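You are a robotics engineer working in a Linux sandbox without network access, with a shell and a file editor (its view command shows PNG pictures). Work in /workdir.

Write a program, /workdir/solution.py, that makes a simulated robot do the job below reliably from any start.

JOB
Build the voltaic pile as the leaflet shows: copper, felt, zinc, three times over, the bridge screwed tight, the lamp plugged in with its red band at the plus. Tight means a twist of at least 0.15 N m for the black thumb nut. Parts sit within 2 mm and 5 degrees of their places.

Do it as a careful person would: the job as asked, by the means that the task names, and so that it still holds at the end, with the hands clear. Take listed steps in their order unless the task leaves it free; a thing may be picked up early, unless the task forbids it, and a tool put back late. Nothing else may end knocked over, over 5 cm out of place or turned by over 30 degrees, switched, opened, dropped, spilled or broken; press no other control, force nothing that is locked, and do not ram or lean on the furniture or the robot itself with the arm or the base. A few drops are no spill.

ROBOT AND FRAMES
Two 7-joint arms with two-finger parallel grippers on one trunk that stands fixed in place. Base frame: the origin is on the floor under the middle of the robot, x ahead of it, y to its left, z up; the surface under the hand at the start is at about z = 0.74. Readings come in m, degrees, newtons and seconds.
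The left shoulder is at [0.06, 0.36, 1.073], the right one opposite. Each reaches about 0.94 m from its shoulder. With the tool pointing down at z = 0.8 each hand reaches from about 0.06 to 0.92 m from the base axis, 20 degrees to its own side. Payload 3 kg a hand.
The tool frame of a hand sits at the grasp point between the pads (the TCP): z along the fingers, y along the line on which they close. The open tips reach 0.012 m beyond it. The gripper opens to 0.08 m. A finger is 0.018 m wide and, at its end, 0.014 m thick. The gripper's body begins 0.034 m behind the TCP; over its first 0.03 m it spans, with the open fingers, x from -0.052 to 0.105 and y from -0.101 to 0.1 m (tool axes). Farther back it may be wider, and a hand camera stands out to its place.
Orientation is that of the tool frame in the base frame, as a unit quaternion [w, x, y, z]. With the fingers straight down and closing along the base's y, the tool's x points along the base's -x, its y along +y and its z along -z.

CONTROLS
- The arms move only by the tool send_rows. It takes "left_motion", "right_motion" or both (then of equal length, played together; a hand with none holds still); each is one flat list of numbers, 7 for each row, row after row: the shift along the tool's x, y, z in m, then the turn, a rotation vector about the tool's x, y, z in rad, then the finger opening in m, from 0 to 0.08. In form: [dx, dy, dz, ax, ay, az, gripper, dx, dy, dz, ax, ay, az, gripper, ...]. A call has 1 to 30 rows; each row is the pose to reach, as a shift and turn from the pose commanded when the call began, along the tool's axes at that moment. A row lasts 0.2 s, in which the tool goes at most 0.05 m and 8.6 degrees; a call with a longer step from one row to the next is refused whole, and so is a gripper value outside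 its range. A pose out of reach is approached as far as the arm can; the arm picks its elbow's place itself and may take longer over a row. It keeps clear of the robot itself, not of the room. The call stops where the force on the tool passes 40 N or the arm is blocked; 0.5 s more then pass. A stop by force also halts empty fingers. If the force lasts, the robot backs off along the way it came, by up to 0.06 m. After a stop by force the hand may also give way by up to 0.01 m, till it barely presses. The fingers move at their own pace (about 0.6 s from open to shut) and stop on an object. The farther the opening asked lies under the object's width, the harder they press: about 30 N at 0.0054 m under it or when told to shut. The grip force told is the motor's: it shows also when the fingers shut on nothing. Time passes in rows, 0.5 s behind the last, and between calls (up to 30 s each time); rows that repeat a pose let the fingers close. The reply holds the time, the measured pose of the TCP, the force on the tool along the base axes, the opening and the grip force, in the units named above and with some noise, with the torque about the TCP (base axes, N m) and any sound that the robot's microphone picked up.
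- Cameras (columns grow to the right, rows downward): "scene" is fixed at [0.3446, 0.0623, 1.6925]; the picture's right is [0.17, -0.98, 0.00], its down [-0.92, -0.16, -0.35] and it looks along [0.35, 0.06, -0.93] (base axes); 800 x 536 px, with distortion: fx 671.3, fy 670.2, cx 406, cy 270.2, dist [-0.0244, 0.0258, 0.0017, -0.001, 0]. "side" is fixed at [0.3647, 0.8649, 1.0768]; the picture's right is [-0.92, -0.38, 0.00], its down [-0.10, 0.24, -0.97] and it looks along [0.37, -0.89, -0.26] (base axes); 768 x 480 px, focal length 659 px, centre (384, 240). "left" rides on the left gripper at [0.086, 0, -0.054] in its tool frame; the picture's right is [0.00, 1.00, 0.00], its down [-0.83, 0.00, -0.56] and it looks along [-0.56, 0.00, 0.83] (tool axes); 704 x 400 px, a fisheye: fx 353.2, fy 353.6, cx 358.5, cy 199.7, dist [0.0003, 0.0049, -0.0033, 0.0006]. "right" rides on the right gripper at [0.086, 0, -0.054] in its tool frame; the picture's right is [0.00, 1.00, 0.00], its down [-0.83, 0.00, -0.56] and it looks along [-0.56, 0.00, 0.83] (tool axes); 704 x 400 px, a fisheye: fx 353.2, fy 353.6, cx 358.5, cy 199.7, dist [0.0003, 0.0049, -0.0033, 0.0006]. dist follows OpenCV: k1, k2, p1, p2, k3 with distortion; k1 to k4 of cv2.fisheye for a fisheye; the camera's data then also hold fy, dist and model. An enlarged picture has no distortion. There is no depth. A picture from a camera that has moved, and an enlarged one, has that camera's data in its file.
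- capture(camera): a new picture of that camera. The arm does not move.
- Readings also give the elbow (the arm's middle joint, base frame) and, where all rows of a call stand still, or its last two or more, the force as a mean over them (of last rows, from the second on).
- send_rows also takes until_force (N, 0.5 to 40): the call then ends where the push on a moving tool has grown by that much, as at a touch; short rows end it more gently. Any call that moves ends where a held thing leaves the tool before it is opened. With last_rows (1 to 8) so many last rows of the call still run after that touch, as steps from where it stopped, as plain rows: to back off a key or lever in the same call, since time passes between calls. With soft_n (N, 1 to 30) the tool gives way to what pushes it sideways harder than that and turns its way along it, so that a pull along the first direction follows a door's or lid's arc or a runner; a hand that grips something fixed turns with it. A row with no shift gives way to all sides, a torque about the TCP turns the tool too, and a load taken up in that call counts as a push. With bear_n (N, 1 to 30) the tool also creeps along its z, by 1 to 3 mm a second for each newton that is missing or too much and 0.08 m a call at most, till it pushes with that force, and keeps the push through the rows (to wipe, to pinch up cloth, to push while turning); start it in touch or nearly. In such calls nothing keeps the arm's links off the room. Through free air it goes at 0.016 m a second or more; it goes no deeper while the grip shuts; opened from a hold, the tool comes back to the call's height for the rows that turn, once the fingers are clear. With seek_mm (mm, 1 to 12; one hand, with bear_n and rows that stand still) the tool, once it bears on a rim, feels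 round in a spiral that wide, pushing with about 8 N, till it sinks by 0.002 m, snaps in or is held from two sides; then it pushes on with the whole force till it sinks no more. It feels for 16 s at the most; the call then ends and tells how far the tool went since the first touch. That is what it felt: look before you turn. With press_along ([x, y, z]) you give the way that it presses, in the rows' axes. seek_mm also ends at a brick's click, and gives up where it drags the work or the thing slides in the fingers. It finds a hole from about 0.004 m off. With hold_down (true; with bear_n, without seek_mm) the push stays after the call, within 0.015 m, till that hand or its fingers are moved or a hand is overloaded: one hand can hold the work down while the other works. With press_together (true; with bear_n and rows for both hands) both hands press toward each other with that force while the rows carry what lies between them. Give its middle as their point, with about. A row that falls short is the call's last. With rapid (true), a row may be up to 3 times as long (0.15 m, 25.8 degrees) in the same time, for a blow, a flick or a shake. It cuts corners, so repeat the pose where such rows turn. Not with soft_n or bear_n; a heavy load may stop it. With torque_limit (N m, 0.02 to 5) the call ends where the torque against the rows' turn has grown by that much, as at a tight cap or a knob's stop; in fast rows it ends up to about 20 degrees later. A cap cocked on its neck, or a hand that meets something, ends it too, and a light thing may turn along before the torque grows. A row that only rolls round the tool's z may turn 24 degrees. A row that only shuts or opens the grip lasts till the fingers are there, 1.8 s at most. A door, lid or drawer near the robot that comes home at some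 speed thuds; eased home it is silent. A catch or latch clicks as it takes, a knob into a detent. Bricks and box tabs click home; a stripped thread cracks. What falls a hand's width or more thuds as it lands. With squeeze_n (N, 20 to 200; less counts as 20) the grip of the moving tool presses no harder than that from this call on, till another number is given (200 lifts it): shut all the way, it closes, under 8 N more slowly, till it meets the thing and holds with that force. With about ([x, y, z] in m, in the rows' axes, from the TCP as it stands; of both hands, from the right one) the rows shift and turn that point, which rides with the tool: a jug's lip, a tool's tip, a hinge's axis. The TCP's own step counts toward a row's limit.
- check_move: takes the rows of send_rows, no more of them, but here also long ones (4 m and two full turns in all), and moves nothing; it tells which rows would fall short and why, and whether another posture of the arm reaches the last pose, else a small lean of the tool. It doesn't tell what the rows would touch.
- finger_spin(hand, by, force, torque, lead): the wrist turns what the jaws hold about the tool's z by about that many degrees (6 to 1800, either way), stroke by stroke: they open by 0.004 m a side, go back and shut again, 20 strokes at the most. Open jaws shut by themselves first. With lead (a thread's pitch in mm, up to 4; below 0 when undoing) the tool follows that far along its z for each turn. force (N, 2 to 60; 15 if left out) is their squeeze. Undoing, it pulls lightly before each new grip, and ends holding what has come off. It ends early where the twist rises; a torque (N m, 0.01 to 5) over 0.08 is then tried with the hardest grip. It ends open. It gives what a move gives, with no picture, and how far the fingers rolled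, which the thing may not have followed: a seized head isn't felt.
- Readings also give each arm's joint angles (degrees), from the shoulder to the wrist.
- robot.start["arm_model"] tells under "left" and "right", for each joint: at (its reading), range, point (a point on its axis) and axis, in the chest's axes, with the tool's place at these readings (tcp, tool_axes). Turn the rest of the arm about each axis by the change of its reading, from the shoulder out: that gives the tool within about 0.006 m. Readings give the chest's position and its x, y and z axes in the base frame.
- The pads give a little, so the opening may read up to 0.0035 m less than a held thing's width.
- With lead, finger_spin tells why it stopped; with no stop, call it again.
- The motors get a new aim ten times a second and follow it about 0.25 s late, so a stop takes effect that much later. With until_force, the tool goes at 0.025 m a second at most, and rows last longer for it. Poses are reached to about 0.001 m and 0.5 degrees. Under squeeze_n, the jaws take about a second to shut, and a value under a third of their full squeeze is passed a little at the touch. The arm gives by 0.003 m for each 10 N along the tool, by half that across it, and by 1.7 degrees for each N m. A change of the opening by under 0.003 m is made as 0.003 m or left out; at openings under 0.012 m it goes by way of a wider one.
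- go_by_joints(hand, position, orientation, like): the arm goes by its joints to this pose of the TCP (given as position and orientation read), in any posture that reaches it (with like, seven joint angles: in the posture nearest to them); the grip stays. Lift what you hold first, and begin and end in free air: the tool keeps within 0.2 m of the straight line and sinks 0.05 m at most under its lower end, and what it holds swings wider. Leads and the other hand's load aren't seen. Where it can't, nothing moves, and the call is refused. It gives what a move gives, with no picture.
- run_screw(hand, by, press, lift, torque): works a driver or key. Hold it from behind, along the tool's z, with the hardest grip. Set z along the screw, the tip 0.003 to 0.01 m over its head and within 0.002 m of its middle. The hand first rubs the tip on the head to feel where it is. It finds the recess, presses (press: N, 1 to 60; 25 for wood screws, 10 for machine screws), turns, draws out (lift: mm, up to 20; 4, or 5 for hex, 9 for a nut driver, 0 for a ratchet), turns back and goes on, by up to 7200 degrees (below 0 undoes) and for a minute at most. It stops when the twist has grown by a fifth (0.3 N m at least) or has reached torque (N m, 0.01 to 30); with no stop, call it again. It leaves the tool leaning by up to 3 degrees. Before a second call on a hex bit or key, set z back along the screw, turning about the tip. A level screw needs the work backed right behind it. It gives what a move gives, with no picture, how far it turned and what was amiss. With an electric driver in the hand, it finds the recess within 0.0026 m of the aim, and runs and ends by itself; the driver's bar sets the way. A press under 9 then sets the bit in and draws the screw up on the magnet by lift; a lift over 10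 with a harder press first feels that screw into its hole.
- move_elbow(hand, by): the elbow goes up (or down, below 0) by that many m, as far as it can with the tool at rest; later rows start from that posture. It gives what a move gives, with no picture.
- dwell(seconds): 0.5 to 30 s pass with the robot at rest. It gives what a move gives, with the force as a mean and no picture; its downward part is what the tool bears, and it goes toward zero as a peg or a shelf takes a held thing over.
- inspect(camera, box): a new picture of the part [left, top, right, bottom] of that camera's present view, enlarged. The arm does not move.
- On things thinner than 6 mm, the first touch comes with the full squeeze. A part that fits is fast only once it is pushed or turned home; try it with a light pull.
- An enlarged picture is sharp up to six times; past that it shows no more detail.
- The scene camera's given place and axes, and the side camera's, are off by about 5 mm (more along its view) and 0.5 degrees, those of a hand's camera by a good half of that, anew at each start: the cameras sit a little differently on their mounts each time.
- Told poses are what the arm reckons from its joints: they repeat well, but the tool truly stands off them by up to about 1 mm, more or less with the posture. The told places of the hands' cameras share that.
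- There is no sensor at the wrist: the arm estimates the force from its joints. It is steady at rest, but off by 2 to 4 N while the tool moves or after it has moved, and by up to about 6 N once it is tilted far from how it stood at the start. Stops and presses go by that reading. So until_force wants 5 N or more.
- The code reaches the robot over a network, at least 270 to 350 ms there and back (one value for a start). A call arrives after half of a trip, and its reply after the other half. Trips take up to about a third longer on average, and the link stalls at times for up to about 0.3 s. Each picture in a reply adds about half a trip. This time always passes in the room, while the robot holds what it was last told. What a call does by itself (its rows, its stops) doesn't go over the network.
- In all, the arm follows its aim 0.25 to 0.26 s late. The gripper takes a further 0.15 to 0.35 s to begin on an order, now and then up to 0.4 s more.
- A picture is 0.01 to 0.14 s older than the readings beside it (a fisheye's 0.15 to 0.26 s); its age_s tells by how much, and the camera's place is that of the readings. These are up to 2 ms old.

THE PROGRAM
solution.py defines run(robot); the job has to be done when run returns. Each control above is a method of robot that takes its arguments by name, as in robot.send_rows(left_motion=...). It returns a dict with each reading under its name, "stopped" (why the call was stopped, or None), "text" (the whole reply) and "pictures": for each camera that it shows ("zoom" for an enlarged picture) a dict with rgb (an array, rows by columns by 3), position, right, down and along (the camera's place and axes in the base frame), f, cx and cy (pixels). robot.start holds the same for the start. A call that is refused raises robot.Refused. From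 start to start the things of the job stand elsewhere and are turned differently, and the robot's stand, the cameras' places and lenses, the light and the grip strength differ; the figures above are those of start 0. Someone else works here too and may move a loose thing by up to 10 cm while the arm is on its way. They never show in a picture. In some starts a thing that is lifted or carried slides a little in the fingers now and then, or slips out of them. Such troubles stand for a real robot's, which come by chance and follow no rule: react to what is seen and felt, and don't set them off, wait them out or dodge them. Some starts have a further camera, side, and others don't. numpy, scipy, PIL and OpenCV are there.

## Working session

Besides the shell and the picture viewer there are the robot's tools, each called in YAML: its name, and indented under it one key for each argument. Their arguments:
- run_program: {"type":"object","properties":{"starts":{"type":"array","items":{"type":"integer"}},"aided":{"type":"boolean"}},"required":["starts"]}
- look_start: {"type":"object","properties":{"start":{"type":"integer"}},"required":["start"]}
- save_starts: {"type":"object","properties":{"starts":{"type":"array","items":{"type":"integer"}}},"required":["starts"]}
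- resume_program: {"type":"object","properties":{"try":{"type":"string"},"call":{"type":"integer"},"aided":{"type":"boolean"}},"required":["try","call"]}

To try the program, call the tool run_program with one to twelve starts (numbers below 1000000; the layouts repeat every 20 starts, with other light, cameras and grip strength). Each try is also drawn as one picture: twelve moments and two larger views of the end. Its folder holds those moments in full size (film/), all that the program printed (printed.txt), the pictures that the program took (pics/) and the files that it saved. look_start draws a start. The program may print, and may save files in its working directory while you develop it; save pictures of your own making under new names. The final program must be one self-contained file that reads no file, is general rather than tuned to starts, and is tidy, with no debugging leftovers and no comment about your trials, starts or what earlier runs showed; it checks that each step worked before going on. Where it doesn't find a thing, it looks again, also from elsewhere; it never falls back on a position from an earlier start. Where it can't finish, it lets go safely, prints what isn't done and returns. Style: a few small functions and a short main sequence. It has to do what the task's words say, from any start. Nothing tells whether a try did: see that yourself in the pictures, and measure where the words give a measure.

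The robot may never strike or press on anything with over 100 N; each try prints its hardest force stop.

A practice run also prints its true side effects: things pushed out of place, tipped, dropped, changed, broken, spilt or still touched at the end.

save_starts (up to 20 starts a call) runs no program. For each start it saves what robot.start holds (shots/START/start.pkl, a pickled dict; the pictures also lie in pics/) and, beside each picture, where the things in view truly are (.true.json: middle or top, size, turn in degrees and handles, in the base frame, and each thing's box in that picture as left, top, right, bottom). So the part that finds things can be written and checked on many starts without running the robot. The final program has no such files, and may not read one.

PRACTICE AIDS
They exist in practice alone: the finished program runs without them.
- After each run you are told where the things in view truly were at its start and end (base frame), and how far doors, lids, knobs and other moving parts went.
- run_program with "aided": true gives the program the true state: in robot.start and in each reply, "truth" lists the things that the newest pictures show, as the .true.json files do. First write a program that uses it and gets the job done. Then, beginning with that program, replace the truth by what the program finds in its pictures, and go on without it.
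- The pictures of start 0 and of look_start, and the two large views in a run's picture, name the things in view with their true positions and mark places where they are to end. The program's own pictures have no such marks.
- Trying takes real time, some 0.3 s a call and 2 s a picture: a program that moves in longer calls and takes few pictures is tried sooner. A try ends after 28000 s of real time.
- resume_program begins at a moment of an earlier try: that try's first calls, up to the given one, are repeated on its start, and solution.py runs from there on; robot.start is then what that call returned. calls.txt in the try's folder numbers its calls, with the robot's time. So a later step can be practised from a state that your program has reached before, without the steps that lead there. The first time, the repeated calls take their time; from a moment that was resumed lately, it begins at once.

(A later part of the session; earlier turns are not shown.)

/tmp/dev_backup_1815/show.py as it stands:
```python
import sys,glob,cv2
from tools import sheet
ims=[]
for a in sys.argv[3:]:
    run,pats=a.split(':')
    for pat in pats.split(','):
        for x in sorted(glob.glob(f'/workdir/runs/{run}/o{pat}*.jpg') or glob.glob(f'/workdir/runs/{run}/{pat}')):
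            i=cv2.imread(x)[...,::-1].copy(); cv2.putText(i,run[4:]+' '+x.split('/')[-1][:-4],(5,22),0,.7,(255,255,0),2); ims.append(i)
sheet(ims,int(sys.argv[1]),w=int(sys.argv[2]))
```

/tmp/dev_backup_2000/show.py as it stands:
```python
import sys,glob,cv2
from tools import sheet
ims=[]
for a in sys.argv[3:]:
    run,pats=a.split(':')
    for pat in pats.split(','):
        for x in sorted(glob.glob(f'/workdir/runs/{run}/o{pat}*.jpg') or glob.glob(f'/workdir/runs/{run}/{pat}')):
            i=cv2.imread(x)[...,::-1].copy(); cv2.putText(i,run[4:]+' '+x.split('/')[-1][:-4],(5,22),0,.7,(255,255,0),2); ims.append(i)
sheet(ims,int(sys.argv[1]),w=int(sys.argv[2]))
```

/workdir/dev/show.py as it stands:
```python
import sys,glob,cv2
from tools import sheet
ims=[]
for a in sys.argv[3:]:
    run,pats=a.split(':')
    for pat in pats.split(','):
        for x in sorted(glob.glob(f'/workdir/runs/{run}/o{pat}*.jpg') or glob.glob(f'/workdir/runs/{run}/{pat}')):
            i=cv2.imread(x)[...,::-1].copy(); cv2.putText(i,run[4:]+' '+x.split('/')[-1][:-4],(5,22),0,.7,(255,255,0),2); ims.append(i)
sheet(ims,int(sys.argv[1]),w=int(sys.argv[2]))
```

run_program:
  starts: [10,17,18,19,0,1]
  aided: true

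```text
start 10: the program ran to its end; ended at 1471 s after 499 calls; force stops 0; side effects: none; picture: runs/038_start10/film.png
truly, at the start (base frame, m): pile stand middle [0.688, 0.154, 0.78], turned 138.0 degrees; copper disc middle [0.813, 0.442, 0.759], turned -96.0 degrees; felt disc middle [0.67, 0.458, 0.76], turned -96.0 degrees; zinc disc middle [0.663, -0.022, 0.759], turned -90.0 degrees; copper disc middle [0.661, 0.382, 0.759], turned -96.0 degrees; felt disc middle [0.807, -0.022, 0.76], turned -90.0 degrees; zinc disc middle [0.733, 0.375, 0.759], turned -96.0 degrees; copper disc middle [0.735, -0.022, 0.759], turned -90.0 degrees; felt disc middle [0.805, 0.367, 0.76], turned -96.0 degrees; zinc disc middle [0.741, 0.45, 0.759], turned -96.0 degrees; brass bridge middle [0.785, -0.09, 0.759], turned 0.0 degrees; black thumb nut middle [0.772, -0.151, 0.755], turned 29.0 degrees; black thumb nut middle [0.831, -0.139, 0.755], turned 109.0 degrees; lamp plug middle [0.612, -0.097, 0.755], turned 180.0 degrees; disc board middle [0.737, 0.412, 0.75], turned -96.0 degrees; fittings board middle [0.735, -0.075, 0.753], turned -90.0 degrees
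truly, at the end (base frame, m): pile stand middle [0.687, 0.153, 0.78], turned 138.0 degrees; copper disc middle [0.734, 0.112, 0.767], turned -129.0 degrees; felt disc middle [0.734, 0.112, 0.772], turned -127.0 degrees; zinc disc middle [0.733, 0.113, 0.791], turned -78.0 degrees; copper disc middle [0.733, 0.112, 0.781], turned -128.0 degrees; felt disc middle [0.733, 0.112, 0.799], turned -71.0 degrees; zinc disc middle [0.733, 0.112, 0.804], turned -131.0 degrees; copper disc middle [0.733, 0.113, 0.795], turned -89.0 degrees; felt disc middle [0.733, 0.112, 0.786], turned -116.0 degrees; zinc disc middle [0.733, 0.112, 0.777], turned -125.0 degrees; brass bridge middle [0.706, 0.137, 0.809], turned 138.0 degrees; black thumb nut middle [0.733, 0.112, 0.818], turned 122.0 degrees; black thumb nut middle [0.678, 0.161, 0.818], turned -3.0 degrees; lamp plug middle [0.629, 0.206, 0.771], turned 138.0 degrees; disc board middle [0.737, 0.412, 0.75], turned -96.0 degrees
Step 10: the part slipped out of the fingers.
Step 11: the part slipped out of the fingers.
Step 12: the part slipped out of the fingers.
Step 13: the part slipped out of the fingers.
Step 13: the plug is no longer where it was.
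The pile is built.

start 17: the program ran to its end; ended at 3174 s after 635 calls; force stops 0; side effects: none; picture: runs/038_start17/film.png
truly, at the start (base frame, m): pile stand middle [0.552, 0.097, 0.78], turned 161.0 degrees; copper disc middle [0.718, 0.335, 0.759], turned -92.0 degrees; felt disc middle [0.574, 0.341, 0.76], turned -92.0 degrees; zinc disc middle [0.576, -0.125, 0.759], turned -91.0 degrees; copper disc middle [0.571, 0.265, 0.759], turned -92.0 degrees; felt disc middle [0.719, -0.128, 0.76], turned -91.0 degrees; zinc disc middle [0.643, 0.262, 0.759], turned -92.0 degrees; copper disc middle [0.648, -0.127, 0.759], turned -91.0 degrees; felt disc middle [0.715, 0.259, 0.76], turned -92.0 degrees; zinc disc middle [0.646, 0.338, 0.759], turned -92.0 degrees; brass bridge middle [0.696, -0.195, 0.759], turned -1.0 degrees; black thumb nut middle [0.693, -0.243, 0.755], turned 46.0 degrees; black thumb nut middle [0.635, -0.248, 0.755], turned -91.0 degrees; lamp plug middle [0.52, -0.238, 0.755], turned 179.0 degrees; fittings board middle [0.647, -0.18, 0.753], turned -91.0 degrees; disc board middle [0.645, 0.3, 0.75], turned -92.0 degrees
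truly, at the end (base frame, m): pile stand middle [0.551, 0.097, 0.78], turned 161.0 degrees; copper disc middle [0.609, 0.076, 0.795], turned -134.0 degrees; felt disc middle [0.61, 0.077, 0.772], turned -123.0 degrees; zinc disc middle [0.61, 0.076, 0.777], turned -82.0 degrees; copper disc middle [0.609, 0.076, 0.781], turned -113.0 degrees; felt disc middle [0.609, 0.076, 0.8], turned -57.0 degrees; zinc disc middle [0.609, 0.077, 0.791], turned -133.0 degrees; copper disc middle [0.609, 0.077, 0.767], turned -73.0 degrees; felt disc middle [0.609, 0.077, 0.786], turned -120.0 degrees; zinc disc middle [0.609, 0.076, 0.804], turned -130.0 degrees; brass bridge middle [0.575, 0.089, 0.809], turned -20.0 degrees; black thumb nut middle [0.61, 0.077, 0.818], turned 139.0 degrees; black thumb nut middle [0.539, 0.101, 0.818], turned -110.0 degrees; lamp plug middle [0.52, -0.238, 0.755], turned 179.0 degrees; orange t-shirt middle [0.589, 0.647, 0.771], its own corners (two of the hem, then the upper outer ends) [[0.621, 0.658, 0.749], [0.595, 0.665, 0.741], [0.531, 0.733, 0.741], [0.616, 0.547, 0.742]], the middle of its top edge [0.545, 0.63, 0.742], 21% lying open; disc board middle [0.645, 0.3, 0.75], turned -92.0 degrees
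Step 6: the part slipped out of the fingers.
Step 10: the part slipped out of the fingers.
Step 11: the part slipped out of the fingers.
Step 12: the nut is no longer where it was.
Step 12: the part slipped out of the fingers.
Step 12: the nut is no longer where it was.
Giving up: the nut is neither in its place nor anywhere else to be seen.
Not done: nut, plug.

start 18: the program ran to its end; ended at 781 s after 374 calls; force stops 0; side effects: none; picture: runs/038_start18/film.png
truly, at the start (base frame, m): pile stand middle [0.649, -0.012, 0.78], turned 6.0 degrees; copper disc middle [0.745, 0.292, 0.759], turned -88.0 degrees; felt disc middle [0.602, 0.287, 0.76], turned -88.0 degrees; zinc disc middle [0.612, -0.179, 0.759], turned -85.0 degrees; copper disc middle [0.604, 0.212, 0.759], turned -88.0 degrees; felt disc middle [0.755, -0.167, 0.76], turned -85.0 degrees; zinc disc middle [0.676, 0.214, 0.759], turned -88.0 degrees; copper disc middle [0.684, -0.173, 0.759], turned -85.0 degrees; felt disc middle [0.748, 0.216, 0.76], turned -88.0 degrees; zinc disc middle [0.674, 0.29, 0.759], turned -88.0 degrees; brass bridge middle [0.739, -0.237, 0.759], turned 5.0 degrees; black thumb nut middle [0.728, -0.3, 0.755], turned -165.0 degrees; black thumb nut middle [0.684, -0.295, 0.755], turned -85.0 degrees; lamp plug middle [0.534, -0.213, 0.75], turned 91.0 degrees; disc board middle [0.675, 0.252, 0.75], turned -88.0 degrees; fittings board middle [0.688, -0.226, 0.753], turned -85.0 degrees
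truly, at the end (base frame, m): pile stand middle [0.649, -0.012, 0.78], turned 6.0 degrees; copper disc middle [0.587, -0.018, 0.795], turned -116.0 degrees; felt disc middle [0.587, -0.018, 0.8], turned -112.0 degrees; zinc disc middle [0.588, -0.019, 0.805], turned -61.0 degrees; copper disc middle [0.587, -0.018, 0.781], turned -116.0 degrees; felt disc middle [0.588, -0.019, 0.786], turned -67.0 degrees; zinc disc middle [0.587, -0.018, 0.791], turned -113.0 degrees; copper disc middle [0.587, -0.018, 0.767], turned -66.0 degrees; felt disc middle [0.587, -0.019, 0.772], turned -115.0 degrees; zinc disc middle [0.588, -0.018, 0.777], turned -121.0 degrees; brass bridge middle [0.687, -0.125, 0.746], turned 5.0 degrees; black thumb nut middle [0.728, -0.3, 0.755], turned -165.0 degrees; black thumb nut middle [0.684, -0.295, 0.755], turned -85.0 degrees; lamp plug middle [0.534, -0.213, 0.75], turned 91.0 degrees; orange t-shirt middle [0.639, 0.597, 0.771], its own corners (two of the hem, then the upper outer ends) [[0.671, 0.608, 0.749], [0.645, 0.615, 0.741], [0.581, 0.683, 0.741], [0.666, 0.497, 0.742]], the middle of its top edge [0.595, 0.58, 0.742], 21% lying open; fittings board middle [0.688, -0.226, 0.753], turned -85.0 degrees
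Step 10: the part slipped out of the fingers.
Step 10: no hand can take the bridge where it lies.
Step 10: no hand can take the bridge where it lies.
Step 10: no hand can take the bridge where it lies.
Step 10: no hand can take the bridge where it lies.
Step 10: no hand can take the bridge where it lies.
Step 10: no hand can take the bridge where it lies.
Step 10: the fingers didn't close well on the bridge.
Step 10: no hand can take the bridge where it lies.
Step 10: no hand can take the bridge where it lies.
Giving up: the bridge wouldn't go on.
Not done: bridge, nut, nut, plug.

start 19: the program ran to its end; ended at 957 s after 427 calls; force stops 0; side effects: none; picture: runs/038_start19/film.png
truly, at the start (base frame, m): pile stand middle [0.64, 0.113, 0.78], turned 5.0 degrees; copper disc middle [0.715, 0.36, 0.759], turned -97.0 degrees; felt disc middle [0.572, 0.378, 0.76], turned -97.0 degrees; zinc disc middle [0.544, -0.129, 0.759], turned -86.0 degrees; copper disc middle [0.562, 0.303, 0.759], turned -97.0 degrees; felt disc middle [0.688, -0.118, 0.76], turned -86.0 degrees; zinc disc middle [0.634, 0.294, 0.759], turned -97.0 degrees; copper disc middle [0.616, -0.124, 0.759], turned -86.0 degrees; felt disc middle [0.705, 0.285, 0.76], turned -97.0 degrees; zinc disc middle [0.643, 0.369, 0.759], turned -97.0 degrees; brass bridge middle [0.671, -0.188, 0.759], turned 4.0 degrees; black thumb nut middle [0.667, -0.25, 0.755], turned 79.0 degrees; black thumb nut middle [0.616, -0.246, 0.755], turned -86.0 degrees; lamp plug middle [0.504, -0.221, 0.756], turned -176.0 degrees; fittings board middle [0.62, -0.176, 0.753], turned -86.0 degrees; disc board middle [0.638, 0.332, 0.75], turned -97.0 degrees
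truly, at the end (base frame, m): pile stand middle [0.64, 0.113, 0.78], turned 5.0 degrees; copper disc middle [0.578, 0.107, 0.795], turned -133.0 degrees; felt disc middle [0.578, 0.107, 0.772], turned -128.0 degrees; zinc disc middle [0.578, 0.108, 0.777], turned -45.0 degrees; copper disc middle [0.578, 0.108, 0.781], turned -123.0 degrees; felt disc middle [0.578, 0.108, 0.799], turned -69.0 degrees; zinc disc middle [0.579, 0.108, 0.804], turned -109.0 degrees; copper disc middle [0.578, 0.108, 0.767], turned -68.0 degrees; felt disc middle [0.578, 0.108, 0.786], turned -124.0 degrees; zinc disc middle [0.578, 0.108, 0.791], turned -132.0 degrees; brass bridge middle [0.615, 0.111, 0.809], turned -174.0 degrees; black thumb nut middle [0.41, 0.199, 0.747], turned 155.0 degrees; black thumb nut middle [0.616, -0.246, 0.755], turned -86.0 degrees; lamp plug middle [0.504, -0.221, 0.756], turned -176.0 degrees; orange t-shirt middle [0.589, 0.647, 0.771], its own corners (two of the hem, then the upper outer ends) [[0.621, 0.658, 0.749], [0.595, 0.665, 0.741], [0.531, 0.733, 0.741], [0.616, 0.547, 0.742]], the middle of its top edge [0.545, 0.63, 0.742], 21% lying open; disc board middle [0.638, 0.332, 0.75], turned -97.0 degrees
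Step 3: the part slipped out of the fingers.
Step 3: the part slipped out of the fingers.
Step 10: the part slipped out of the fingers.
Step 11: the part slipped out of the fingers.
Step 11: the nut is no longer where it was.
Step 11: the nut is no longer where it was.
Step 11: the nut is no longer where it was.
Step 11: the nut is no longer where it was.
Step 11: the part slipped out of the fingers.
Step 11: the nut is no longer where it was.
Step 11: the nut is no longer where it was.
Giving up: the nut wouldn't go on.
Not done: nut, nut, plug.

start 0: the program ran to its end; ended at 2547 s after 1022 calls; force stops 0; side effects: none; picture: runs/038_start0/film.png
truly, at the start (base frame, m): pile stand middle [0.664, 0.131, 0.78], turned 117.0 degrees; copper disc middle [0.812, 0.395, 0.759], turned -87.0 degrees; felt disc middle [0.669, 0.388, 0.76], turned -87.0 degrees; zinc disc middle [0.663, -0.072, 0.759], turned -90.0 degrees; copper disc middle [0.672, 0.312, 0.759], turned -87.0 degrees; felt disc middle [0.807, -0.072, 0.76], turned -90.0 degrees; zinc disc middle [0.744, 0.316, 0.759], turned -87.0 degrees; copper disc middle [0.735, -0.072, 0.759], turned -90.0 degrees; felt disc middle [0.816, 0.319, 0.76], turned -87.0 degrees; zinc disc middle [0.74, 0.392, 0.759], turned -87.0 degrees; brass bridge middle [0.785, -0.14, 0.759], turned 0.0 degrees; black thumb nut middle [0.778, -0.191, 0.755], turned 160.0 degrees; black thumb nut middle [0.695, -0.187, 0.755], turned -34.0 degrees; lamp plug middle [0.599, -0.166, 0.75], turned 176.0 degrees; fittings board middle [0.735, -0.125, 0.753], turned -90.0 degrees; disc board middle [0.742, 0.354, 0.75], turned -87.0 degrees
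truly, at the end (base frame, m): pile stand middle [0.664, 0.131, 0.78], turned 117.0 degrees; copper disc middle [0.691, 0.076, 0.767], turned -110.0 degrees; felt disc middle [0.691, 0.076, 0.772], turned -110.0 degrees; zinc disc middle [0.692, 0.076, 0.791], turned -73.0 degrees; copper disc middle [0.691, 0.076, 0.781], turned -106.0 degrees; felt disc middle [0.692, 0.076, 0.8], turned -69.0 degrees; zinc disc middle [0.691, 0.076, 0.804], turned -106.0 degrees; copper disc middle [0.692, 0.075, 0.795], turned -75.0 degrees; felt disc middle [0.692, 0.076, 0.786], turned -106.0 degrees; zinc disc middle [0.692, 0.075, 0.777], turned -109.0 degrees; brass bridge middle [0.676, 0.108, 0.809], turned 117.0 degrees; black thumb nut middle [0.965, -0.423, 0.753], turned -115.0 degrees; black thumb nut middle [0.692, 0.075, 0.818], turned 47.0 degrees; lamp plug middle [0.599, -0.166, 0.75], turned 176.0 degrees
Step 10: the part slipped out of the fingers.
Step 11: the part slipped out of the fingers.
Step 12: no nut is to be seen.
Step 12: no nut is to be seen.
Step 12: no nut is to be seen.
Step 12: no nut is to be seen.
Step 12: no nut is to be seen.
Step 12: no nut is to be seen.
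Step 12: no nut is to be seen.
Step 12: no nut is to be seen.
Step 12: the nut is no longer where it was.
Step 12: no nut is to be seen.
Giving up: the nut wouldn't go on.
Not done: nut, plug.

start 1: the program ran to its end; ended at 1315 s after 478 calls; force stops 0; side effects: none; picture: runs/038_start1/film.png
truly, at the start (base frame, m): pile stand middle [0.568, 0.141, 0.78], turned -29.0 degrees; copper disc middle [0.695, 0.385, 0.759], turned -91.0 degrees; felt disc middle [0.551, 0.388, 0.76], turned -91.0 degrees; zinc disc middle [0.562, -0.077, 0.759], turned -89.0 degrees; copper disc middle [0.55, 0.312, 0.759], turned -91.0 degrees; felt disc middle [0.706, -0.074, 0.76], turned -89.0 degrees; zinc disc middle [0.622, 0.31, 0.759], turned -91.0 degrees; copper disc middle [0.634, -0.075, 0.759], turned -89.0 degrees; felt disc middle [0.694, 0.309, 0.76], turned -91.0 degrees; zinc disc middle [0.623, 0.386, 0.759], turned -91.0 degrees; brass bridge middle [0.686, -0.142, 0.759], turned 1.0 degrees; black thumb nut middle [0.69, -0.185, 0.755], turned 144.0 degrees; black thumb nut middle [0.611, -0.195, 0.755], turned 13.0 degrees; lamp plug middle [0.467, -0.128, 0.75], turned -96.0 degrees; fittings board middle [0.635, -0.128, 0.753], turned -89.0 degrees; disc board middle [0.623, 0.348, 0.75], turned -91.0 degrees
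truly, at the end (base frame, m): pile stand middle [0.555, 0.148, 0.78], turned -31.0 degrees; copper disc middle [0.502, 0.179, 0.781], turned -128.0 degrees; felt disc middle [0.502, 0.179, 0.786], turned -120.0 degrees; zinc disc middle [0.503, 0.179, 0.777], turned -72.0 degrees; copper disc middle [0.502, 0.179, 0.795], turned -109.0 degrees; felt disc middle [0.502, 0.179, 0.799], turned -38.0 degrees; zinc disc middle [0.502, 0.179, 0.804], turned -110.0 degrees; copper disc middle [0.503, 0.179, 0.767], turned -79.0 degrees; felt disc middle [0.503, 0.179, 0.772], turned -126.0 degrees; zinc disc middle [0.502, 0.179, 0.791], turned -126.0 degrees; brass bridge middle [0.534, 0.16, 0.809], turned 149.0 degrees; black thumb nut middle [0.525, 0.132, 0.767], turned 179.0 degrees; black thumb nut middle [0.627, -0.147, 0.755], turned 17.0 degrees; lamp plug middle [0.467, -0.128, 0.75], turned -96.0 degrees; disc board middle [0.623, 0.348, 0.75], turned -91.0 degrees; orange t-shirt middle [0.589, 0.697, 0.771], its own corners (two of the hem, then the upper outer ends) [[0.621, 0.708, 0.749], [0.595, 0.715, 0.741], [0.531, 0.783, 0.741], [0.616, 0.597, 0.742]], the middle of its top edge [0.545, 0.68, 0.742], 21% lying open
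Step 10: the part slipped out of the fingers.
Step 11: the nut is no longer where it was.
Step 11: the part slipped out of the fingers.
Giving up: the nut is neither in its place nor anywhere else to be seen.
Not done: nut, nut, plug.
```

```bash
cd /workdir; for d in runs/038_*; do echo == $d; sed -n '/step 10 /,$p' $d/log.txt | grep -E "DROP|TRUTH|PRINT|====|fit pick_up|STOP" | cut -c1-170 | head -48; done
```

```text
== runs/038_start0
[232 486s] ==== step 10 bridge
[236 496s]   fit pick_up bridge [ 785.5 -139.3  756.4] y-0.4 t0.0 q0.83 p1.00 d [-2.8 -0.1  7.7  0.1  3.1  0.1]
[238 499s]   fit pick_up bridge [ 785.3 -139.4  756.4] y-0.4 t0.0 q0.79 p1.00 d [-0.2 -0.1  0.  -0.  -0.   0. ]
[242 510s] STOP bridge seat [674.3 109.9 819.8] y117.2 t179.6
[244 514s] DROP bridge [755.1 -73.2 857.6] y31.2 t180.0
[247 519s] TRUTH [([0.77, -0.087, 0.757], 8)]
[249 523s] PRINT Step 10: the part slipped out of the fingers.
[255 532s]   fit pick_up bridge [771.4 -86.5 753.3] y22.6 t7.9 q0.79 p1.00 d [-0.3  0.6  3.6 -2.2  0.6 -0.3]
[259 542s] STOP bridge seat [672.3 114.  822.3] y117.2 t179.7
[272 565s] ==== step 11 nut
[275 571s]   fit pick_up nut [ 778.4 -190.   748. ] y-11.4 t0.0 q0.70 p0.79 d [-0.5  1.6 -0.  -0.   0.   0. ]
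[279 582s] STOP nut seat [692.2  76.6 825.4] y86.8 t179.8
[281 587s] DROP nut [735.5 -56.7 864.3] y74.9 t179.9
[284 592s] TRUTH [([0.965, -0.423, 0.753], 90), ([0.695, -0.187, 0.755], 0)]
[286 595s] PRINT Step 11: the part slipped out of the fingers.
[363 776s]   fit pick_up nut [ 695.4 -186.1  748. ] y1.8 t0.0 q0.74 p0.78 d [-0.8  0.8 -0.  -0.  -0.   0. ]
[367 787s] STOP nut seat [692.2  76.7 826.4] y86.8 t179.6
[385 991s] ==== step 12 nut
[385 991s] PRINT Step 12: no nut is to be seen.
[457 1173s] PRINT Step 12: no nut is to be seen.
[535 1357s] PRINT Step 12: no nut is to be seen.
[610 1538s] PRINT Step 12: no nut is to be seen.
[686 1720s] PRINT Step 12: no nut is to be seen.
[759 1897s] PRINT Step 12: no nut is to be seen.
[833 2077s] PRINT Step 12: no nut is to be seen.
[906 2258s] PRINT Step 12: no nut is to be seen.
[941 2348s]   fit pick_up nut [622.6 133.5 775.4] y27.8 t104.6 q0.55 p1.00 d [ -3.1  -2.3   3.1   6.3 -13.1   0.6]
[943 2351s]   fit pick_up nut [622.6 133.5 775.4] y27.8 t104.6 q0.00 p0.43 d [0. 0. 0. 0. 0. 0.]
[943 2351s] PRINT Step 12: the nut is no longer where it was.
[1021 2544s] PRINT Step 12: no nut is to be seen.
[1021 2544s] PRINT Giving up: the nut wouldn't go on.
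[1022 2547s] PRINT Not done: nut, plug.
== runs/038_start1
[246 511s] ==== step 10 bridge
[250 520s]   fit pick_up bridge [ 687.5 -143.3  756.5] y1.3 t0.0 q0.83 p0.88 d [ 1.3 -0.9  8.5 -0.  -0.   0.1]
[252 522s]   fit pick_up bridge [ 686.9 -143.6  756.5] y1.4 t0.0 q0.84 p0.89 d [-0.6 -0.3 -0.   0.   0.   0. ]
[256 533s] STOP bridge seat [509.5 174.5 823.5] y150.6 t170.2
[258 539s] DROP bridge [612.9  24.3 863. ] y79.8 t170.4
[261 544s] TRUTH [([0.617, -0.022, 0.748], 173)]
[263 547s] PRINT Step 10: the part slipped out of the fingers.
[271 566s]   fit pick_up bridge [617.1 -20.7 746.4] y65.9 t7.1 q0.81 p1.00 d [-2.1  2.1  1.  -0.6  2.4 -0.4]
[275 577s] STOP bridge seat [549.8 151.8 822.4] y-29.3 t179.7
[286 599s] ==== step 11 nut
[290 608s]   fit pick_up nut [ 612.4 -195.4  748. ] y9.3 t0.0 q0.00 p0.00 d [0. 0. 0. 0. 0. 0.]
[290 608s] PRINT Step 11: the nut is no longer where it was.
[297 620s]   fit pick_up nut [ 691.2 -185.8  748. ] y3.0 t0.0 q0.74 p0.80 d [-0.1  0.4  0.   0.  -0.  -0. ]
[301 631s] STOP nut seat [513.4 172.1 826.1] y90.7 t179.9
[303 637s] DROP nut [525.3 145.9 873.4] y87.8 t179.8
[306 642s] TRUTH [([0.534, 0.124, 0.767], 0), ([0.627, -0.147, 0.755], 0)]
[308 646s] PRINT Step 11: the part slipped out of the fingers.
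[477 1311s] PRINT Giving up: the nut is neither in its place nor anywhere else to be seen.
[478 1315s] PRINT Not done: nut, nut, plug.
== runs/038_start10
[235 503s] ==== step 10 bridge
[238 510s]   fit pick_up bridge [785.3 -90.6 756.4] y-0.0 t0.0 q0.76 p1.00 d [ 0.4  0.4 -0.   0.  -0.   0.3]
[242 521s] STOP bridge seat [709.3 134.5 818.7] y-41.9 t150.3
[244 526s] DROP bridge [756.9 -15.7 859.7] y-133.9 t150.3
[247 530s] TRUTH [([0.765, -0.029, 0.75], 0)]
[249 534s] PRINT Step 10: the part slipped out of the fingers.
[255 550s]   fit pick_up bridge [766.7 -28.4 743.4] y41.8 t4.7 q0.75 p1.00 d [ 0.9  1.1 -1.4 -1.   1.7 -0.3]
[257 554s]   fit pick_up bridge [767.1 -25.  740. ] y41.6 t0.0 q0.70 p0.98 d [ 0.4  3.4 -3.4  1.7  4.4 -0.3]
[259 559s]   fit pick_up bridge [765.4 -29.6 748. ] y41.7 t0.0 q0.74 p0.99 d [-1.7 -4.6  8.  -0.   0.   0.1]
[264 573s]   fit pick_up bridge [765.4 -28.9 747.9] y42.2 t0.0 q0.77 p1.00 d [ 0.   0.6 -0.1  0.  -0.   0.5]
[268 584s] STOP bridge seat [702.9 140.4 824.7] y-41.9 t160.0
[278 603s] ==== step 11 nut
[282 613s]   fit pick_up nut [ 771.8 -151.5  748. ] y-10.1 t0.0 q0.79 p0.85 d [ 0.3  0.3 -0.   0.   0.  -0.1]
[286 624s] STOP nut table [470.   29.8 754.9] y90.0 t180.0
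[288 630s] DROP nut [546. -16. 854.] y82.1 t179.8
[291 634s] TRUTH [([0.553, -0.02, 0.747], 0), ([0.831, -0.139, 0.755], 0)]
[293 638s] PRINT Step 11: the part slipped out of the fingers.
[301 656s]   fit pick_up nut [553.4 -20.9 740. ] y-6.0 t0.0 q0.74 p0.89 d [ 0.6 -0.4  0.   0.  -0.   0.2]
[305 667s] STOP nut seat [734.2 111.7 825.7] y-71.9 t179.9
[325 897s] ==== step 12 nut
[330 910s]   fit pick_up nut [ 830.8 -139.4  748. ] y-7.1 t0.0 q0.66 p0.80 d [ 0.2  0.8 -0.  -0.   0.   0. ]
[334 921s] STOP nut table [470.4  28.6 755.5] y105.4 t169.9
[336 925s] DROP nut [ 778.7 -116.8  855.8] y47.8 t170.2
[339 930s] TRUTH [([0.734, 0.112, 0.818], 0), ([0.79, -0.117, 0.755], 0)]
[341 934s] PRINT Step 12: the part slipped out of the fingers.
[347 942s]   fit pick_up nut [ 789.4 -117.3  748. ] y-10.0 t0.0 q0.68 p0.81 d [-0.1  0.5  0.   0.  -0.  -0. ]
[351 954s] STOP nut table [470.   29.5 755.3] y90.0 t180.0
[363 982s]   fit pick_up nut [470.   29.7 740. ] y4.1 t0.0 q0.71 p0.90 d [-0.  -0.5  0.   0.  -0.   0.3]
[367 993s] STOP nut seat [679.4 161.6 825.9] y-56.9 t179.8
[387 1196s] ==== step 13 plug
[390 1202s]   fit pick_up plug [613.8 -87.4 755.7] y78.4 t92.9 q0.63 p0.96 d [-0.3  0.3 -0.3 -0.4  0.5  1. ]
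[394 1216s] STOP plug table [469.9  30.  768.2] y-150.1 t179.9
[396 1222s] DROP plug [524.4 -21.5 872.9] y-94.2 t173.9
[399 1227s] TRUTH [([0.542, -0.069, 0.75], 90)]
[401 1231s] PRINT Step 13: the part slipped out of the fingers.
[410 1256s]   fit pick_up plug [552.  -67.9 750.4] y10.4 t90.0 q0.00 p0.00 d [0. 0. 0. 0. 0. 0.]
[410 1256s] PRINT Step 13: the plug is no longer where it was.
[419 1281s]   fit pick_up plug [ 543.6 -153.2  750.3] y10.9 t90.0 q0.81 p0.92 d [ 0.8 -0.9 -0.1 -0.   0.   0.1]
[423 1295s] STOP plug table [470.   29.7 759.4] y-89.8 t179.8
[438 1328s]   fit pick_up plug [470.8  19.4 750.4] y-89.9 t90.0 q0.85 p1.00 d [-0.1  0.9 -0.  -0.  -0.  -0. ]
[442 1343s] STOP plug holder [ 666.4 -100.6  786.3] y89.4 t139.9
[460 1379s]   fit pick_up plug [667.  -96.1 765.5] y-90.1 t0.0 q0.63 p0.90 d [ 0.3 -1.2  0.4  0.  -0.   1. ]
[464 1392s] STOP plug holder [666.4 -94.9 787.7] y178.8 t179.9
[481 1427s]   fit pick_up plug [667.1 -95.6 765.4] y89.5 t0.0 q0.63 p0.90 d [ 0.1 -0.2  0.4  0.  -0.  -0. ]
[485 1441s] STOP plug seat [629.2 206.1 779.7] y-42.2 t169.9
[499 1471s] PRINT The pile is built.
== runs/038_start17
[264 548s] ==== step 10 bridge
[268 557s]   fit pick_up bridge [ 696.7 -197.   756.5] y-1.2 t0.0 q0.96 p1.00 d [-0.8  0.3  0.   0.   0.  -0. ]
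[272 568s] STOP bridge seat [571.2  91.2 819.4] y-19.1 t179.7
[274 572s] DROP bridge [ 669.4 -144.7  855.4] y-4.5 t179.8
[277 576s] TRUTH [([0.689, -0.178, 0.759], 0)]
[279 580s] PRINT Step 10: the part slipped out of the fingers.
[287 596s]   fit pick_up bridge [ 689.3 -179.3  756.4] y-2.1 t0.0 q0.85 p1.00 d [-0.3  0.4  4.7 -4.3  4.4 -0.6]
[289 598s]   fit pick_up bridge [ 689.4 -179.7  756.4] y-2.1 t0.0 q0.86 p1.00 d [ 0.1 -0.3 -0.   0.  -0.  -0. ]
[293 610s] STOP bridge seat [580.5  88.  819.6] y161.0 t179.9
[303 628s] ==== step 11 nut
[306 635s]   fit pick_up nut [ 635.7 -250.   748. ] y-1.9 t0.0 q0.76 p0.86 d [-0.8 -0.3 -0.  -0.  -0.  -0.5]
[310 646s] STOP nut seat [611.2  75.1 826.4] y85.7 t179.9
[312 651s] DROP nut [622.5 -72.5 866.3] y70.9 t179.6
[315 656s] TRUTH [([0.693, -0.244, 0.755], 0), ([0.604, -0.135, 0.755], 180)]
[317 660s] PRINT Step 11: the part slipped out of the fingers.
[323 671s]   fit pick_up nut [ 693.8 -245.   748. ] y-6.6 t0.0 q0.74 p0.82 d [-0.6  0.  -0.   0.   0.  -0. ]
[327 682s] STOP nut seat [611.3  75.5 825.7] y85.7 t179.8
[345 895s] ==== step 12 nut
[349 906s]   fit pick_up nut [ 604.7 -136.7  748. ] y-8.7 t0.0 q0.00 p0.00 d [0. 0. 0. 0. 0. 0.]
[349 906s] PRINT Step 12: the nut is no longer where it was.
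[357 924s]   fit pick_up nut [ 642.9 -196.6  748. ] y-2.0 t0.0 q0.38 p0.74 d [ 0.3  0.1  0.  -0.  -0.  -0. ]
[361 935s] STOP nut seat [541.2 100.1 826. ] y85.7 t179.9
[363 941s] DROP nut [549.7  73.1 873.5] y80.6 t179.7
[366 945s] TRUTH [([0.61, 0.076, 0.818], 0), ([0.538, 0.007, 0.747], 180)]
[368 949s] PRINT Step 12: the part slipped out of the fingers.
[383 974s]   fit pick_up nut [538.9   5.8 740. ] y-10.3 t0.0 q0.41 p0.76 d [ 0.1 -0.3 -0.  -0.   0.  -0. ]
[387 985s] STOP nut seat [541.   99.6 825.9] y85.5 t179.9
[391 990s] STOP nut table [408.6 242.6 753.7] y104.5 t178.6
[394 996s] STOP nut table [409.8 239.9 755.4] y105.3 t175.9
[396 999s] STOP nut table [408.5 243.6 753.3] y105.4 t177.9
[409 1030s]   fit pick_up nut [ 409.5 -100.6  740. ] y36.5 t0.0 q0.00 p0.70 d [0. 0. 0. 0. 0. 0.]
[409 1030s] PRINT Step 12: the nut is no longer where it was.
[418 1050s]   fit pick_up nut [412.4 -98.5 740. ] y3.7 t0.0 q0.35 p0.83 d [ 0.3  2.1  0.  -0.   0.  -0. ]
[422 1062s] STOP nut seat [541.1  99.  826.6] y-79.5 t179.8
[634 3170s] PRINT Giving up: the nut is neither in its place nor anywhere else to be seen.
[635 3174s] PRINT Not done: nut, plug.
== runs/038_start18
[234 499s] ==== step 10 bridge
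[237 505s]   fit pick_up bridge [ 740.2 -237.1  756.4] y4.9 t0.0 q0.93 p1.00 d [ 0.1 -0.1 -0.   0.   0.  -0. ]
[241 516s] STOP bridge seat [625.3 -14.4 819.6] y6.3 t179.8
[243 521s] DROP bridge [ 676.3 -112.8  859.7] y5.6 t179.7
[246 526s] TRUTH [([0.686, -0.132, 0.748], 36)]
[248 529s] PRINT Step 10: the part slipped out of the fingers.
[253 540s]   fit pick_up bridge [ 687.3 -134.2  746.5] y4.9 t36.4 q0.93 p1.00 d [ 0.  -0.5  0.  -0.   0.   0.1]
[255 543s]   fit pick_up bridge [ 687.4 -134.   746.5] y4.9 t36.4 q0.89 p1.00 d [ 0.1  0.3  0.  -0.   0.   0. ]
[257 548s]   fit pick_up bridge [ 687.2 -134.   746.5] y4.9 t36.4 q0.92 p1.00 d [-0.2 -0.  -0.  -0.   0.  -0.1]
[259 552s]   fit pick_up bridge [ 687.6 -134.   746.6] y5.0 t36.4 q0.92 p1.00 d [ 0.4 -0.   0.  -0.   0.   0. ]
[259 552s] PRINT Step 10: no hand can take the bridge where it lies.
[266 564s]   fit pick_up bridge [ 687.2 -134.3  746.6] y5.0 t36.1 q0.85 p1.00 d [ -0.7   0.1  -1.4 -36.   -3.    0. ]
[269 569s]   fit pick_up bridge [ 687.6 -133.9  746.5] y5.0 t36.1 q0.88 p1.00 d [ 0.4  0.4 -0.  -0.   0.  -0. ]
[271 574s]   fit pick_up bridge [ 687.2 -133.9  746.5] y4.9 t36.1 q0.92 p1.00 d [-0.3 -0.   0.  -0.   0.  -0.1]
[273 578s]   fit pick_up bridge [ 687.3 -134.   746.5] y5.0 t36.1 q0.92 p1.00 d [ 0.  -0.1  0.  -0.   0.   0.1]
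[273 578s] PRINT Step 10: no hand can take the bridge where it lies.
[281 590s]   fit pick_up bridge [ 680.6 -135.6  754.6] y8.0 t32.3 q0.51 p0.99 d [ -7.3  -1.3   6.6 -32.3   1.4   1.6]
[284 596s]   fit pick_up bridge [ 682.1 -134.7  750.8] y4.0 t46.9 q0.43 p0.89 d [  1.5   0.9  -3.8 -14.3  -6.2  -0.2]
[286 601s]   fit pick_up bridge [ 686.4 -133.1  748.3] y4.2 t44.3 q0.62 p0.97 d [ 4.3  1.7 -2.4  2.6  0.   0.4]
[288 606s]   fit pick_up bridge [ 685.6 -134.2  747.6] y4.4 t37.3 q0.71 p1.00 d [-0.7 -1.1 -0.8  6.9  0.8 -0.1]
[288 606s] PRINT Step 10: no hand can take the bridge where it lies.
[297 619s]   fit pick_up bridge [ 687.3 -134.1  746.9] y4.4 t35.7 q0.83 p1.00 d [-0.3 -0.8 -1.5 10.2 -0.2 -0. ]
[299 623s]   fit pick_up bridge [ 687.6 -134.2  746.9] y4.2 t35.7 q0.84 p1.00 d [ 0.3 -0.2  0.  -0.   0.  -0.2]
[301 628s]   fit pick_up bridge [ 687.4 -133.9  746.9] y4.5 t35.7 q0.80 p1.00 d [-0.2  0.3 -0.  -0.   0.   0.3]
[303 632s]   fit pick_up bridge [ 687.6 -134.   746.9] y4.4 t35.7 q0.84 p1.00 d [ 0.2 -0.1  0.  -0.   0.  -0.1]
[303 632s] PRINT Step 10: no hand can take the bridge where it lies.
[312 650s]   fit pick_up bridge [ 686.3 -133.8  746.4] y4.4 t33.8 q0.59 p0.97 d [ -1.6   0.6  -1.6 -33.6  -2.8  -0.5]
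[317 664s]   fit pick_up bridge [ 687.2 -133.9  746.7] y4.6 t36.0 q0.84 p1.00 d [ 0.9 -0.   0.3 -2.2 -0.4  0.3]
[319 668s]   fit pick_up bridge [ 687.3 -134.1  746.6] y4.7 t36.0 q0.79 p1.00 d [ 0.1 -0.3 -0.1 -0.   0.   0.1]
[321 672s]   fit pick_up bridge [ 687.2 -134.1  746.7] y4.6 t35.8 q0.85 p1.00 d [-0.1  0.1  0.1  0.2 -0.  -0.1]
[321 672s] PRINT Step 10: no hand can take the bridge where it lies.
[328 682s]   fit pick_up bridge [ 687.4 -134.1  746.4] y4.8 t36.0 q0.92 p1.00 d [-0.4 -0.1 -0.  -0.   0.   0. ]
[330 686s]   fit pick_up bridge [ 687.3 -133.9  746.4] y4.8 t36.0 q0.89 p1.00 d [-0.   0.2 -0.  -0.   0.  -0. ]
[332 691s]   fit pick_up bridge [ 687.4 -134.3  746.4] y4.8 t36.0 q0.92 p1.00 d [ 0.1 -0.4 -0.  -0.   0.  -0. ]
[334 695s]   fit pick_up bridge [ 687.3 -134.   746.4] y4.8 t36.0 q0.94 p1.00 d [-0.1  0.3 -0.  -0.   0.   0. ]
[334 695s] PRINT Step 10: no hand can take the bridge where it lies.
[342 712s]   fit pick_up bridge [ 688.2 -134.5  748. ] y4.5 t0.0 q0.34 p0.78 d [ 0.3 -0.2  0.  -0.   0.  -0.4]
[346 724s] PRINT Step 10: the fingers didn't close well on the bridge.
[355 742s]   fit pick_up bridge [ 688.7 -126.1  743.9] y4.8 t21.5 q0.75 p1.00 d [ 0.3  0.5 -1.1  2.4 -0.3 -0. ]
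[357 746s]   fit pick_up bridge [ 688.2 -126.3  744.2] y4.7 t22.1 q0.83 p1.00 d [-0.4 -0.2  0.3 -0.7 -0.2 -0. ]
[359 750s]   fit pick_up bridge [ 689.4 -126.   740. ] y5.0 t0.0 q0.75 p1.00 d [ 1.1  0.3 -4.2 22.   2.   0.3]
[361 754s]   fit pick_up bridge [ 688.4 -126.2  744.3] y4.8 t21.5 q0.75 p1.00 d [ -1.   -0.2   4.3 -21.4  -1.9  -0.2]
[361 754s] PRINT Step 10: no hand can take the bridge where it lies.
[367 764s]   fit pick_up bridge [ 688.5 -126.5  744.1] y4.8 t21.4 q0.75 p1.00 d [ -0.2  -1.    4.2 -21.3  -1.8   0.1]
[369 768s]   fit pick_up bridge [ 688.4 -126.3  744. ] y4.7 t22.1 q0.83 p1.00 d [-0.1  0.1 -0.1 -0.7 -0.2 -0. ]
[371 772s]   fit pick_up bridge [ 689.4 -125.7  740. ] y5.1 t0.0 q0.73 p1.00 d [ 1.   0.6 -4.1 22.   2.1  0.3]
[373 776s]   fit pick_up bridge [ 688.6 -126.6  744. ] y4.8 t21.4 q0.76 p1.00 d [ -0.8  -0.8   4.1 -21.3  -1.9  -0.2]
[373 776s] PRINT Step 10: no hand can take the bridge where it lies.
== runs/038_start19
[263 580s] ==== step 10 bridge
[267 590s]   fit pick_up bridge [ 671.4 -189.3  756.5] y4.2 t0.0 q0.93 p1.00 d [-0.3 -0.1  0.   0.   0.  -0. ]
[271 601s] STOP bridge seat [614.3 111.4 819.7] y4.6 t179.7
[273 606s] DROP bridge [ 660.7 -134.3  855. ] y4.4 t179.9
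[276 610s] TRUTH [([0.668, -0.179, 0.759], 0)]
[278 615s] PRINT Step 10: the part slipped out of the fingers.
[285 629s]   fit pick_up bridge [ 668.3 -180.6  756.5] y1.7 t0.0 q0.86 p1.00 d [ 0.2 -0.4 -0.  -0.  -0.   0.1]
[289 640s] STOP bridge seat [614.3 111.4 818.8] y4.9 t179.7
[301 665s] ==== step 11 nut
[304 671s]   fit pick_up nut [ 667.2 -251.5  748. ] y-5.4 t0.0 q0.76 p0.82 d [-0.1 -0.   0.   0.  -0.  -0. ]
[308 682s] STOP nut seat [578.5 105.  826.3] y80.1 t180.0
[310 688s] DROP nut [599.1  23.1 870.3] y74.2 t179.7
[313 693s] TRUTH [([0.561, 0.0, 0.747], 180), ([0.616, -0.246, 0.755], 0)]
[315 697s] PRINT Step 11: the part slipped out of the fingers.
[322 713s]   fit pick_up nut [561.5  -1.3 740. ] y0.9 t0.0 q0.00 p0.77 d [0. 0. 0. 0. 0. 0.]
[322 713s] PRINT Step 11: the nut is no longer where it was.
[331 733s]   fit pick_up nut [561.4  -1.3 740. ] y-5.6 t0.0 q0.30 p0.73 d [ 0.   0.2 -0.  -0.  -0.  -0. ]
[331 733s] PRINT Step 11: the nut is no longer where it was.
[339 747s]   fit pick_up nut [561.6  -1.2 740. ] y-1.4 t0.0 q0.35 p0.79 d [ 0.2  0.1 -0.   0.  -0.  -0. ]
[343 759s] STOP nut seat [578.5 105.3 825.7] y80.1 t179.7
[347 764s] STOP nut table [469.8  32.3 753.5] y90.0 t179.8
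[350 770s] STOP nut None False
[360 797s]   fit pick_up nut [ 408.  -102.7  740. ] y36.5 t0.0 q0.00 p0.61 d [0. 0. 0. 0. 0. 0.]
[360 797s] PRINT Step 11: the nut is no longer where it was.
[369 818s]   fit pick_up nut [ 411.8 -100.5  740. ] y-8.7 t0.0 q0.00 p0.76 d [0. 0. 0. 0. 0. 0.]
[369 818s] PRINT Step 11: the nut is no longer where it was.
[380 842s]   fit pick_up nut [411.3 -98.2 740. ] y3.4 t0.0 q0.38 p0.82 d [-0.4  2.5 -0.  -0.  -0.  -0. ]
[384 854s] STOP nut seat [578.3 106.  825.7] y-69.9 t179.9
[389 864s] PRINT Step 11: the part slipped out of the fingers.
[397 884s]   fit pick_up nut [467.9 -26.4 740. ] y-0.2 t0.0 q0.39 p0.81 d [-0.4  2.4  0.  -0.   0.  -0. ]
[401 895s] STOP nut seat [578.3 106.  825.9] y-69.9 t179.6
[405 900s] STOP nut None False
[414 924s]   fit pick_up nut [405.9 201.7 740. ] y-24.8 t0.0 q0.00 p0.55 d [0. 0. 0. 0. 0. 0.]
[414 924s] PRINT Step 11: the nut is no longer where it was.
[424 947s]   fit pick_up nut [410.7 197.9 740. ] y-0.7 t0.0 q0.32 p0.75 d [ 0.9 -2.1 -0.  -0.  -0.  -0. ]
[424 947s] PRINT Step 11: the nut is no longer where it was.
[424 947s] PRINT Giving up: the nut wouldn't go on.
[427 956s] PRINT Not done: nut, nut, plug.
```

```bash
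cd /workdir/dev; sed -n '/^\[308 /,/^\[330 /p' ../runs/038_start1/log.txt | grep -E "fit" | cut -c1-150 | head; ls ../runs/038_start1/o31* ../runs/038_start17/o4[2-5]*; grep -E "spin<" ../runs/038_start17/log.txt | cut -c1-200 | sed -n 6,16p; python3 show.py 4 450 038_start17:383,418,389,423 038_start19:339,380 038_start1:310,297
```

```text
[310 648s]   fit is_seated nut [514.3 173.7 805.5] y-29.9 t7.9 q0.13 p0.29 d [ 0.9  1.7 -5.  -7.8 -1.1 -0.4]
[312 650s]   fit check_stand stand [569.9 140.5 760. ] y-29.1 t0.1 q0.90 p0.70 d [ 2.4 -1.1  0.  -0.  -0.   0.2]
[313 650s]   fit is_seated nut [515.9 170.4 809.7] y-29.0 t2.7 q0.27 p0.34 d [ 0.2 -0.4 -0.8  2.5 -1.1  0. ]
[315 654s]   fit check_stand stand [570.2 140.7 760.2] y-29.1 t0.1 q0.82 p0.72 d [ 0.3  0.1  0.2  0.  -0.   0. ]
[316 654s]   fit is_seated nut [514.6 171.5 811.5] y-29.0 t1.2 q0.18 p0.33 d [-1.4  0.7  1.1 -1.   0.6  0. ]
[320 663s]   fit scan nut [509.5 119.8 748. ] y15.3 t0.0 q0.00 p0.98 d [0. 0. 0. 0. 0. 0.]
[321 663s]   fit scan nut [540.7 102.1 748. ] y-2.9 t0.0 q0.00 p0.97 d [0. 0. 0. 0. 0. 0.]
[335 711s]   fit scan plug [870.3 -76.7 740. ] y177.3 t0.0 q0.00 p0.59 d [0. 0. 0. 0. 0. 0.]
[353 753s]   fit scan plug [537.6 203.7 770.4] y-41.5 t90.0 q0.00 p0.54 d [0. 0. 0. 0. 0. 0.]
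[354 753s]   fit scan plug [576.  190.4 785.1] y-103.5 t109.2 q0.00 p0.73 d [0. 0. 0. 0. 0. 0.]
../runs/038_start1/o310_is_seated_nut_0.13.jpg
../runs/038_start1/o312_check_stand_stand_0.90.jpg
../runs/038_start1/o313_is_seated_nut_0.27.jpg
../runs/038_start1/o315_check_stand_stand_0.82.jpg
../runs/038_start1/o316_is_seated_nut_0.18.jpg
../runs/038_start17/o425_check_load_nut_0.42.jpg
../runs/038_start17/o425_check_load_nut_0.44.jpg
../runs/038_start17/o426_check_stand_stand_0.82.jpg
[430 1127s] L spin<tighten [539.8 101.5 831.4] F [-0.1, -2.1, 2.8] o 38.1 0.1 {'by': 720, 'force': 15, 'torque': 0.25, 'lead': 1.25}   720.0 E391
[433 1191s] L spin<tighten [540.  102.5 830.2] F [0.1, -0.8, 0.9] o 37.7 0.1 {'by': 720, 'force': 40, 'torque': 0.25, 'lead': 1.25}   720.0 E365
[435 1236s] L spin<tighten [540.  100.5 830.4] F [-1.7, -2.1, 1.6] o 38.1 0.1 {'by': 720, 'force': 40, 'torque': 0.25, 'lead': 1.25}   720.0 E416
[438 1300s] L spin<tighten [540.5 101.8 828.6] F [-0.9, 0.2, 1.4] o 37.0 0.1 {'by': 720, 'force': 40, 'torque': 0.25, 'lead': 1.25}   720.0 E367
[440 1345s] L spin<tighten [540.6 101.2 830.8] F [0.3, -0.7, 1.2] o 38.1 0.1 {'by': 720, 'force': 40, 'torque': 0.25, 'lead': 1.25}   720.0 E418
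[443 1409s] L spin<tighten [539.9 101.5 829.1] F [0.0, -0.8, 1.8] o 38.1 0.1 {'by': 720, 'force': 40, 'torque': 0.25, 'lead': 1.25}   720.0 E369
[445 1454s] L spin<tighten [539.8 101.3 830.3] F [1.0, -0.9, 2.0] o 37.0 0.0 {'by': 720, 'force': 40, 'torque': 0.25, 'lead': 1.25}   720.0 E417
[448 1518s] L spin<tighten [540.1 101.9 829. ] F [-1.1, 1.0, 1.2] o 38.1 0.0 {'by': 720, 'force': 40, 'torque': 0.25, 'lead': 1.25}   720.0 E370
[450 1563s] L spin<tighten [539.7 101.4 830.5] F [-0.7, 0.1, 1.4] o 37.0 0.0 {'by': 720, 'force': 40, 'torque': 0.25, 'lead': 1.25}   720.0 E418
[453 1627s] L spin<tighten [539.4 100.7 828.8] F [0.0, -0.2, 0.1] o 38.1 0.1 {'by': 720, 'force': 40, 'torque': 0.25, 'lead': 1.25}   720.0 E360
[455 1673s] L spin<tighten [540.4 101.6 830.1] F [-0.4, -0.7, 2.7] o 37.7 0.1 {'by': 720, 'force': 40, 'torque': 0.25, 'lead': 1.25}   720.0 E418
```

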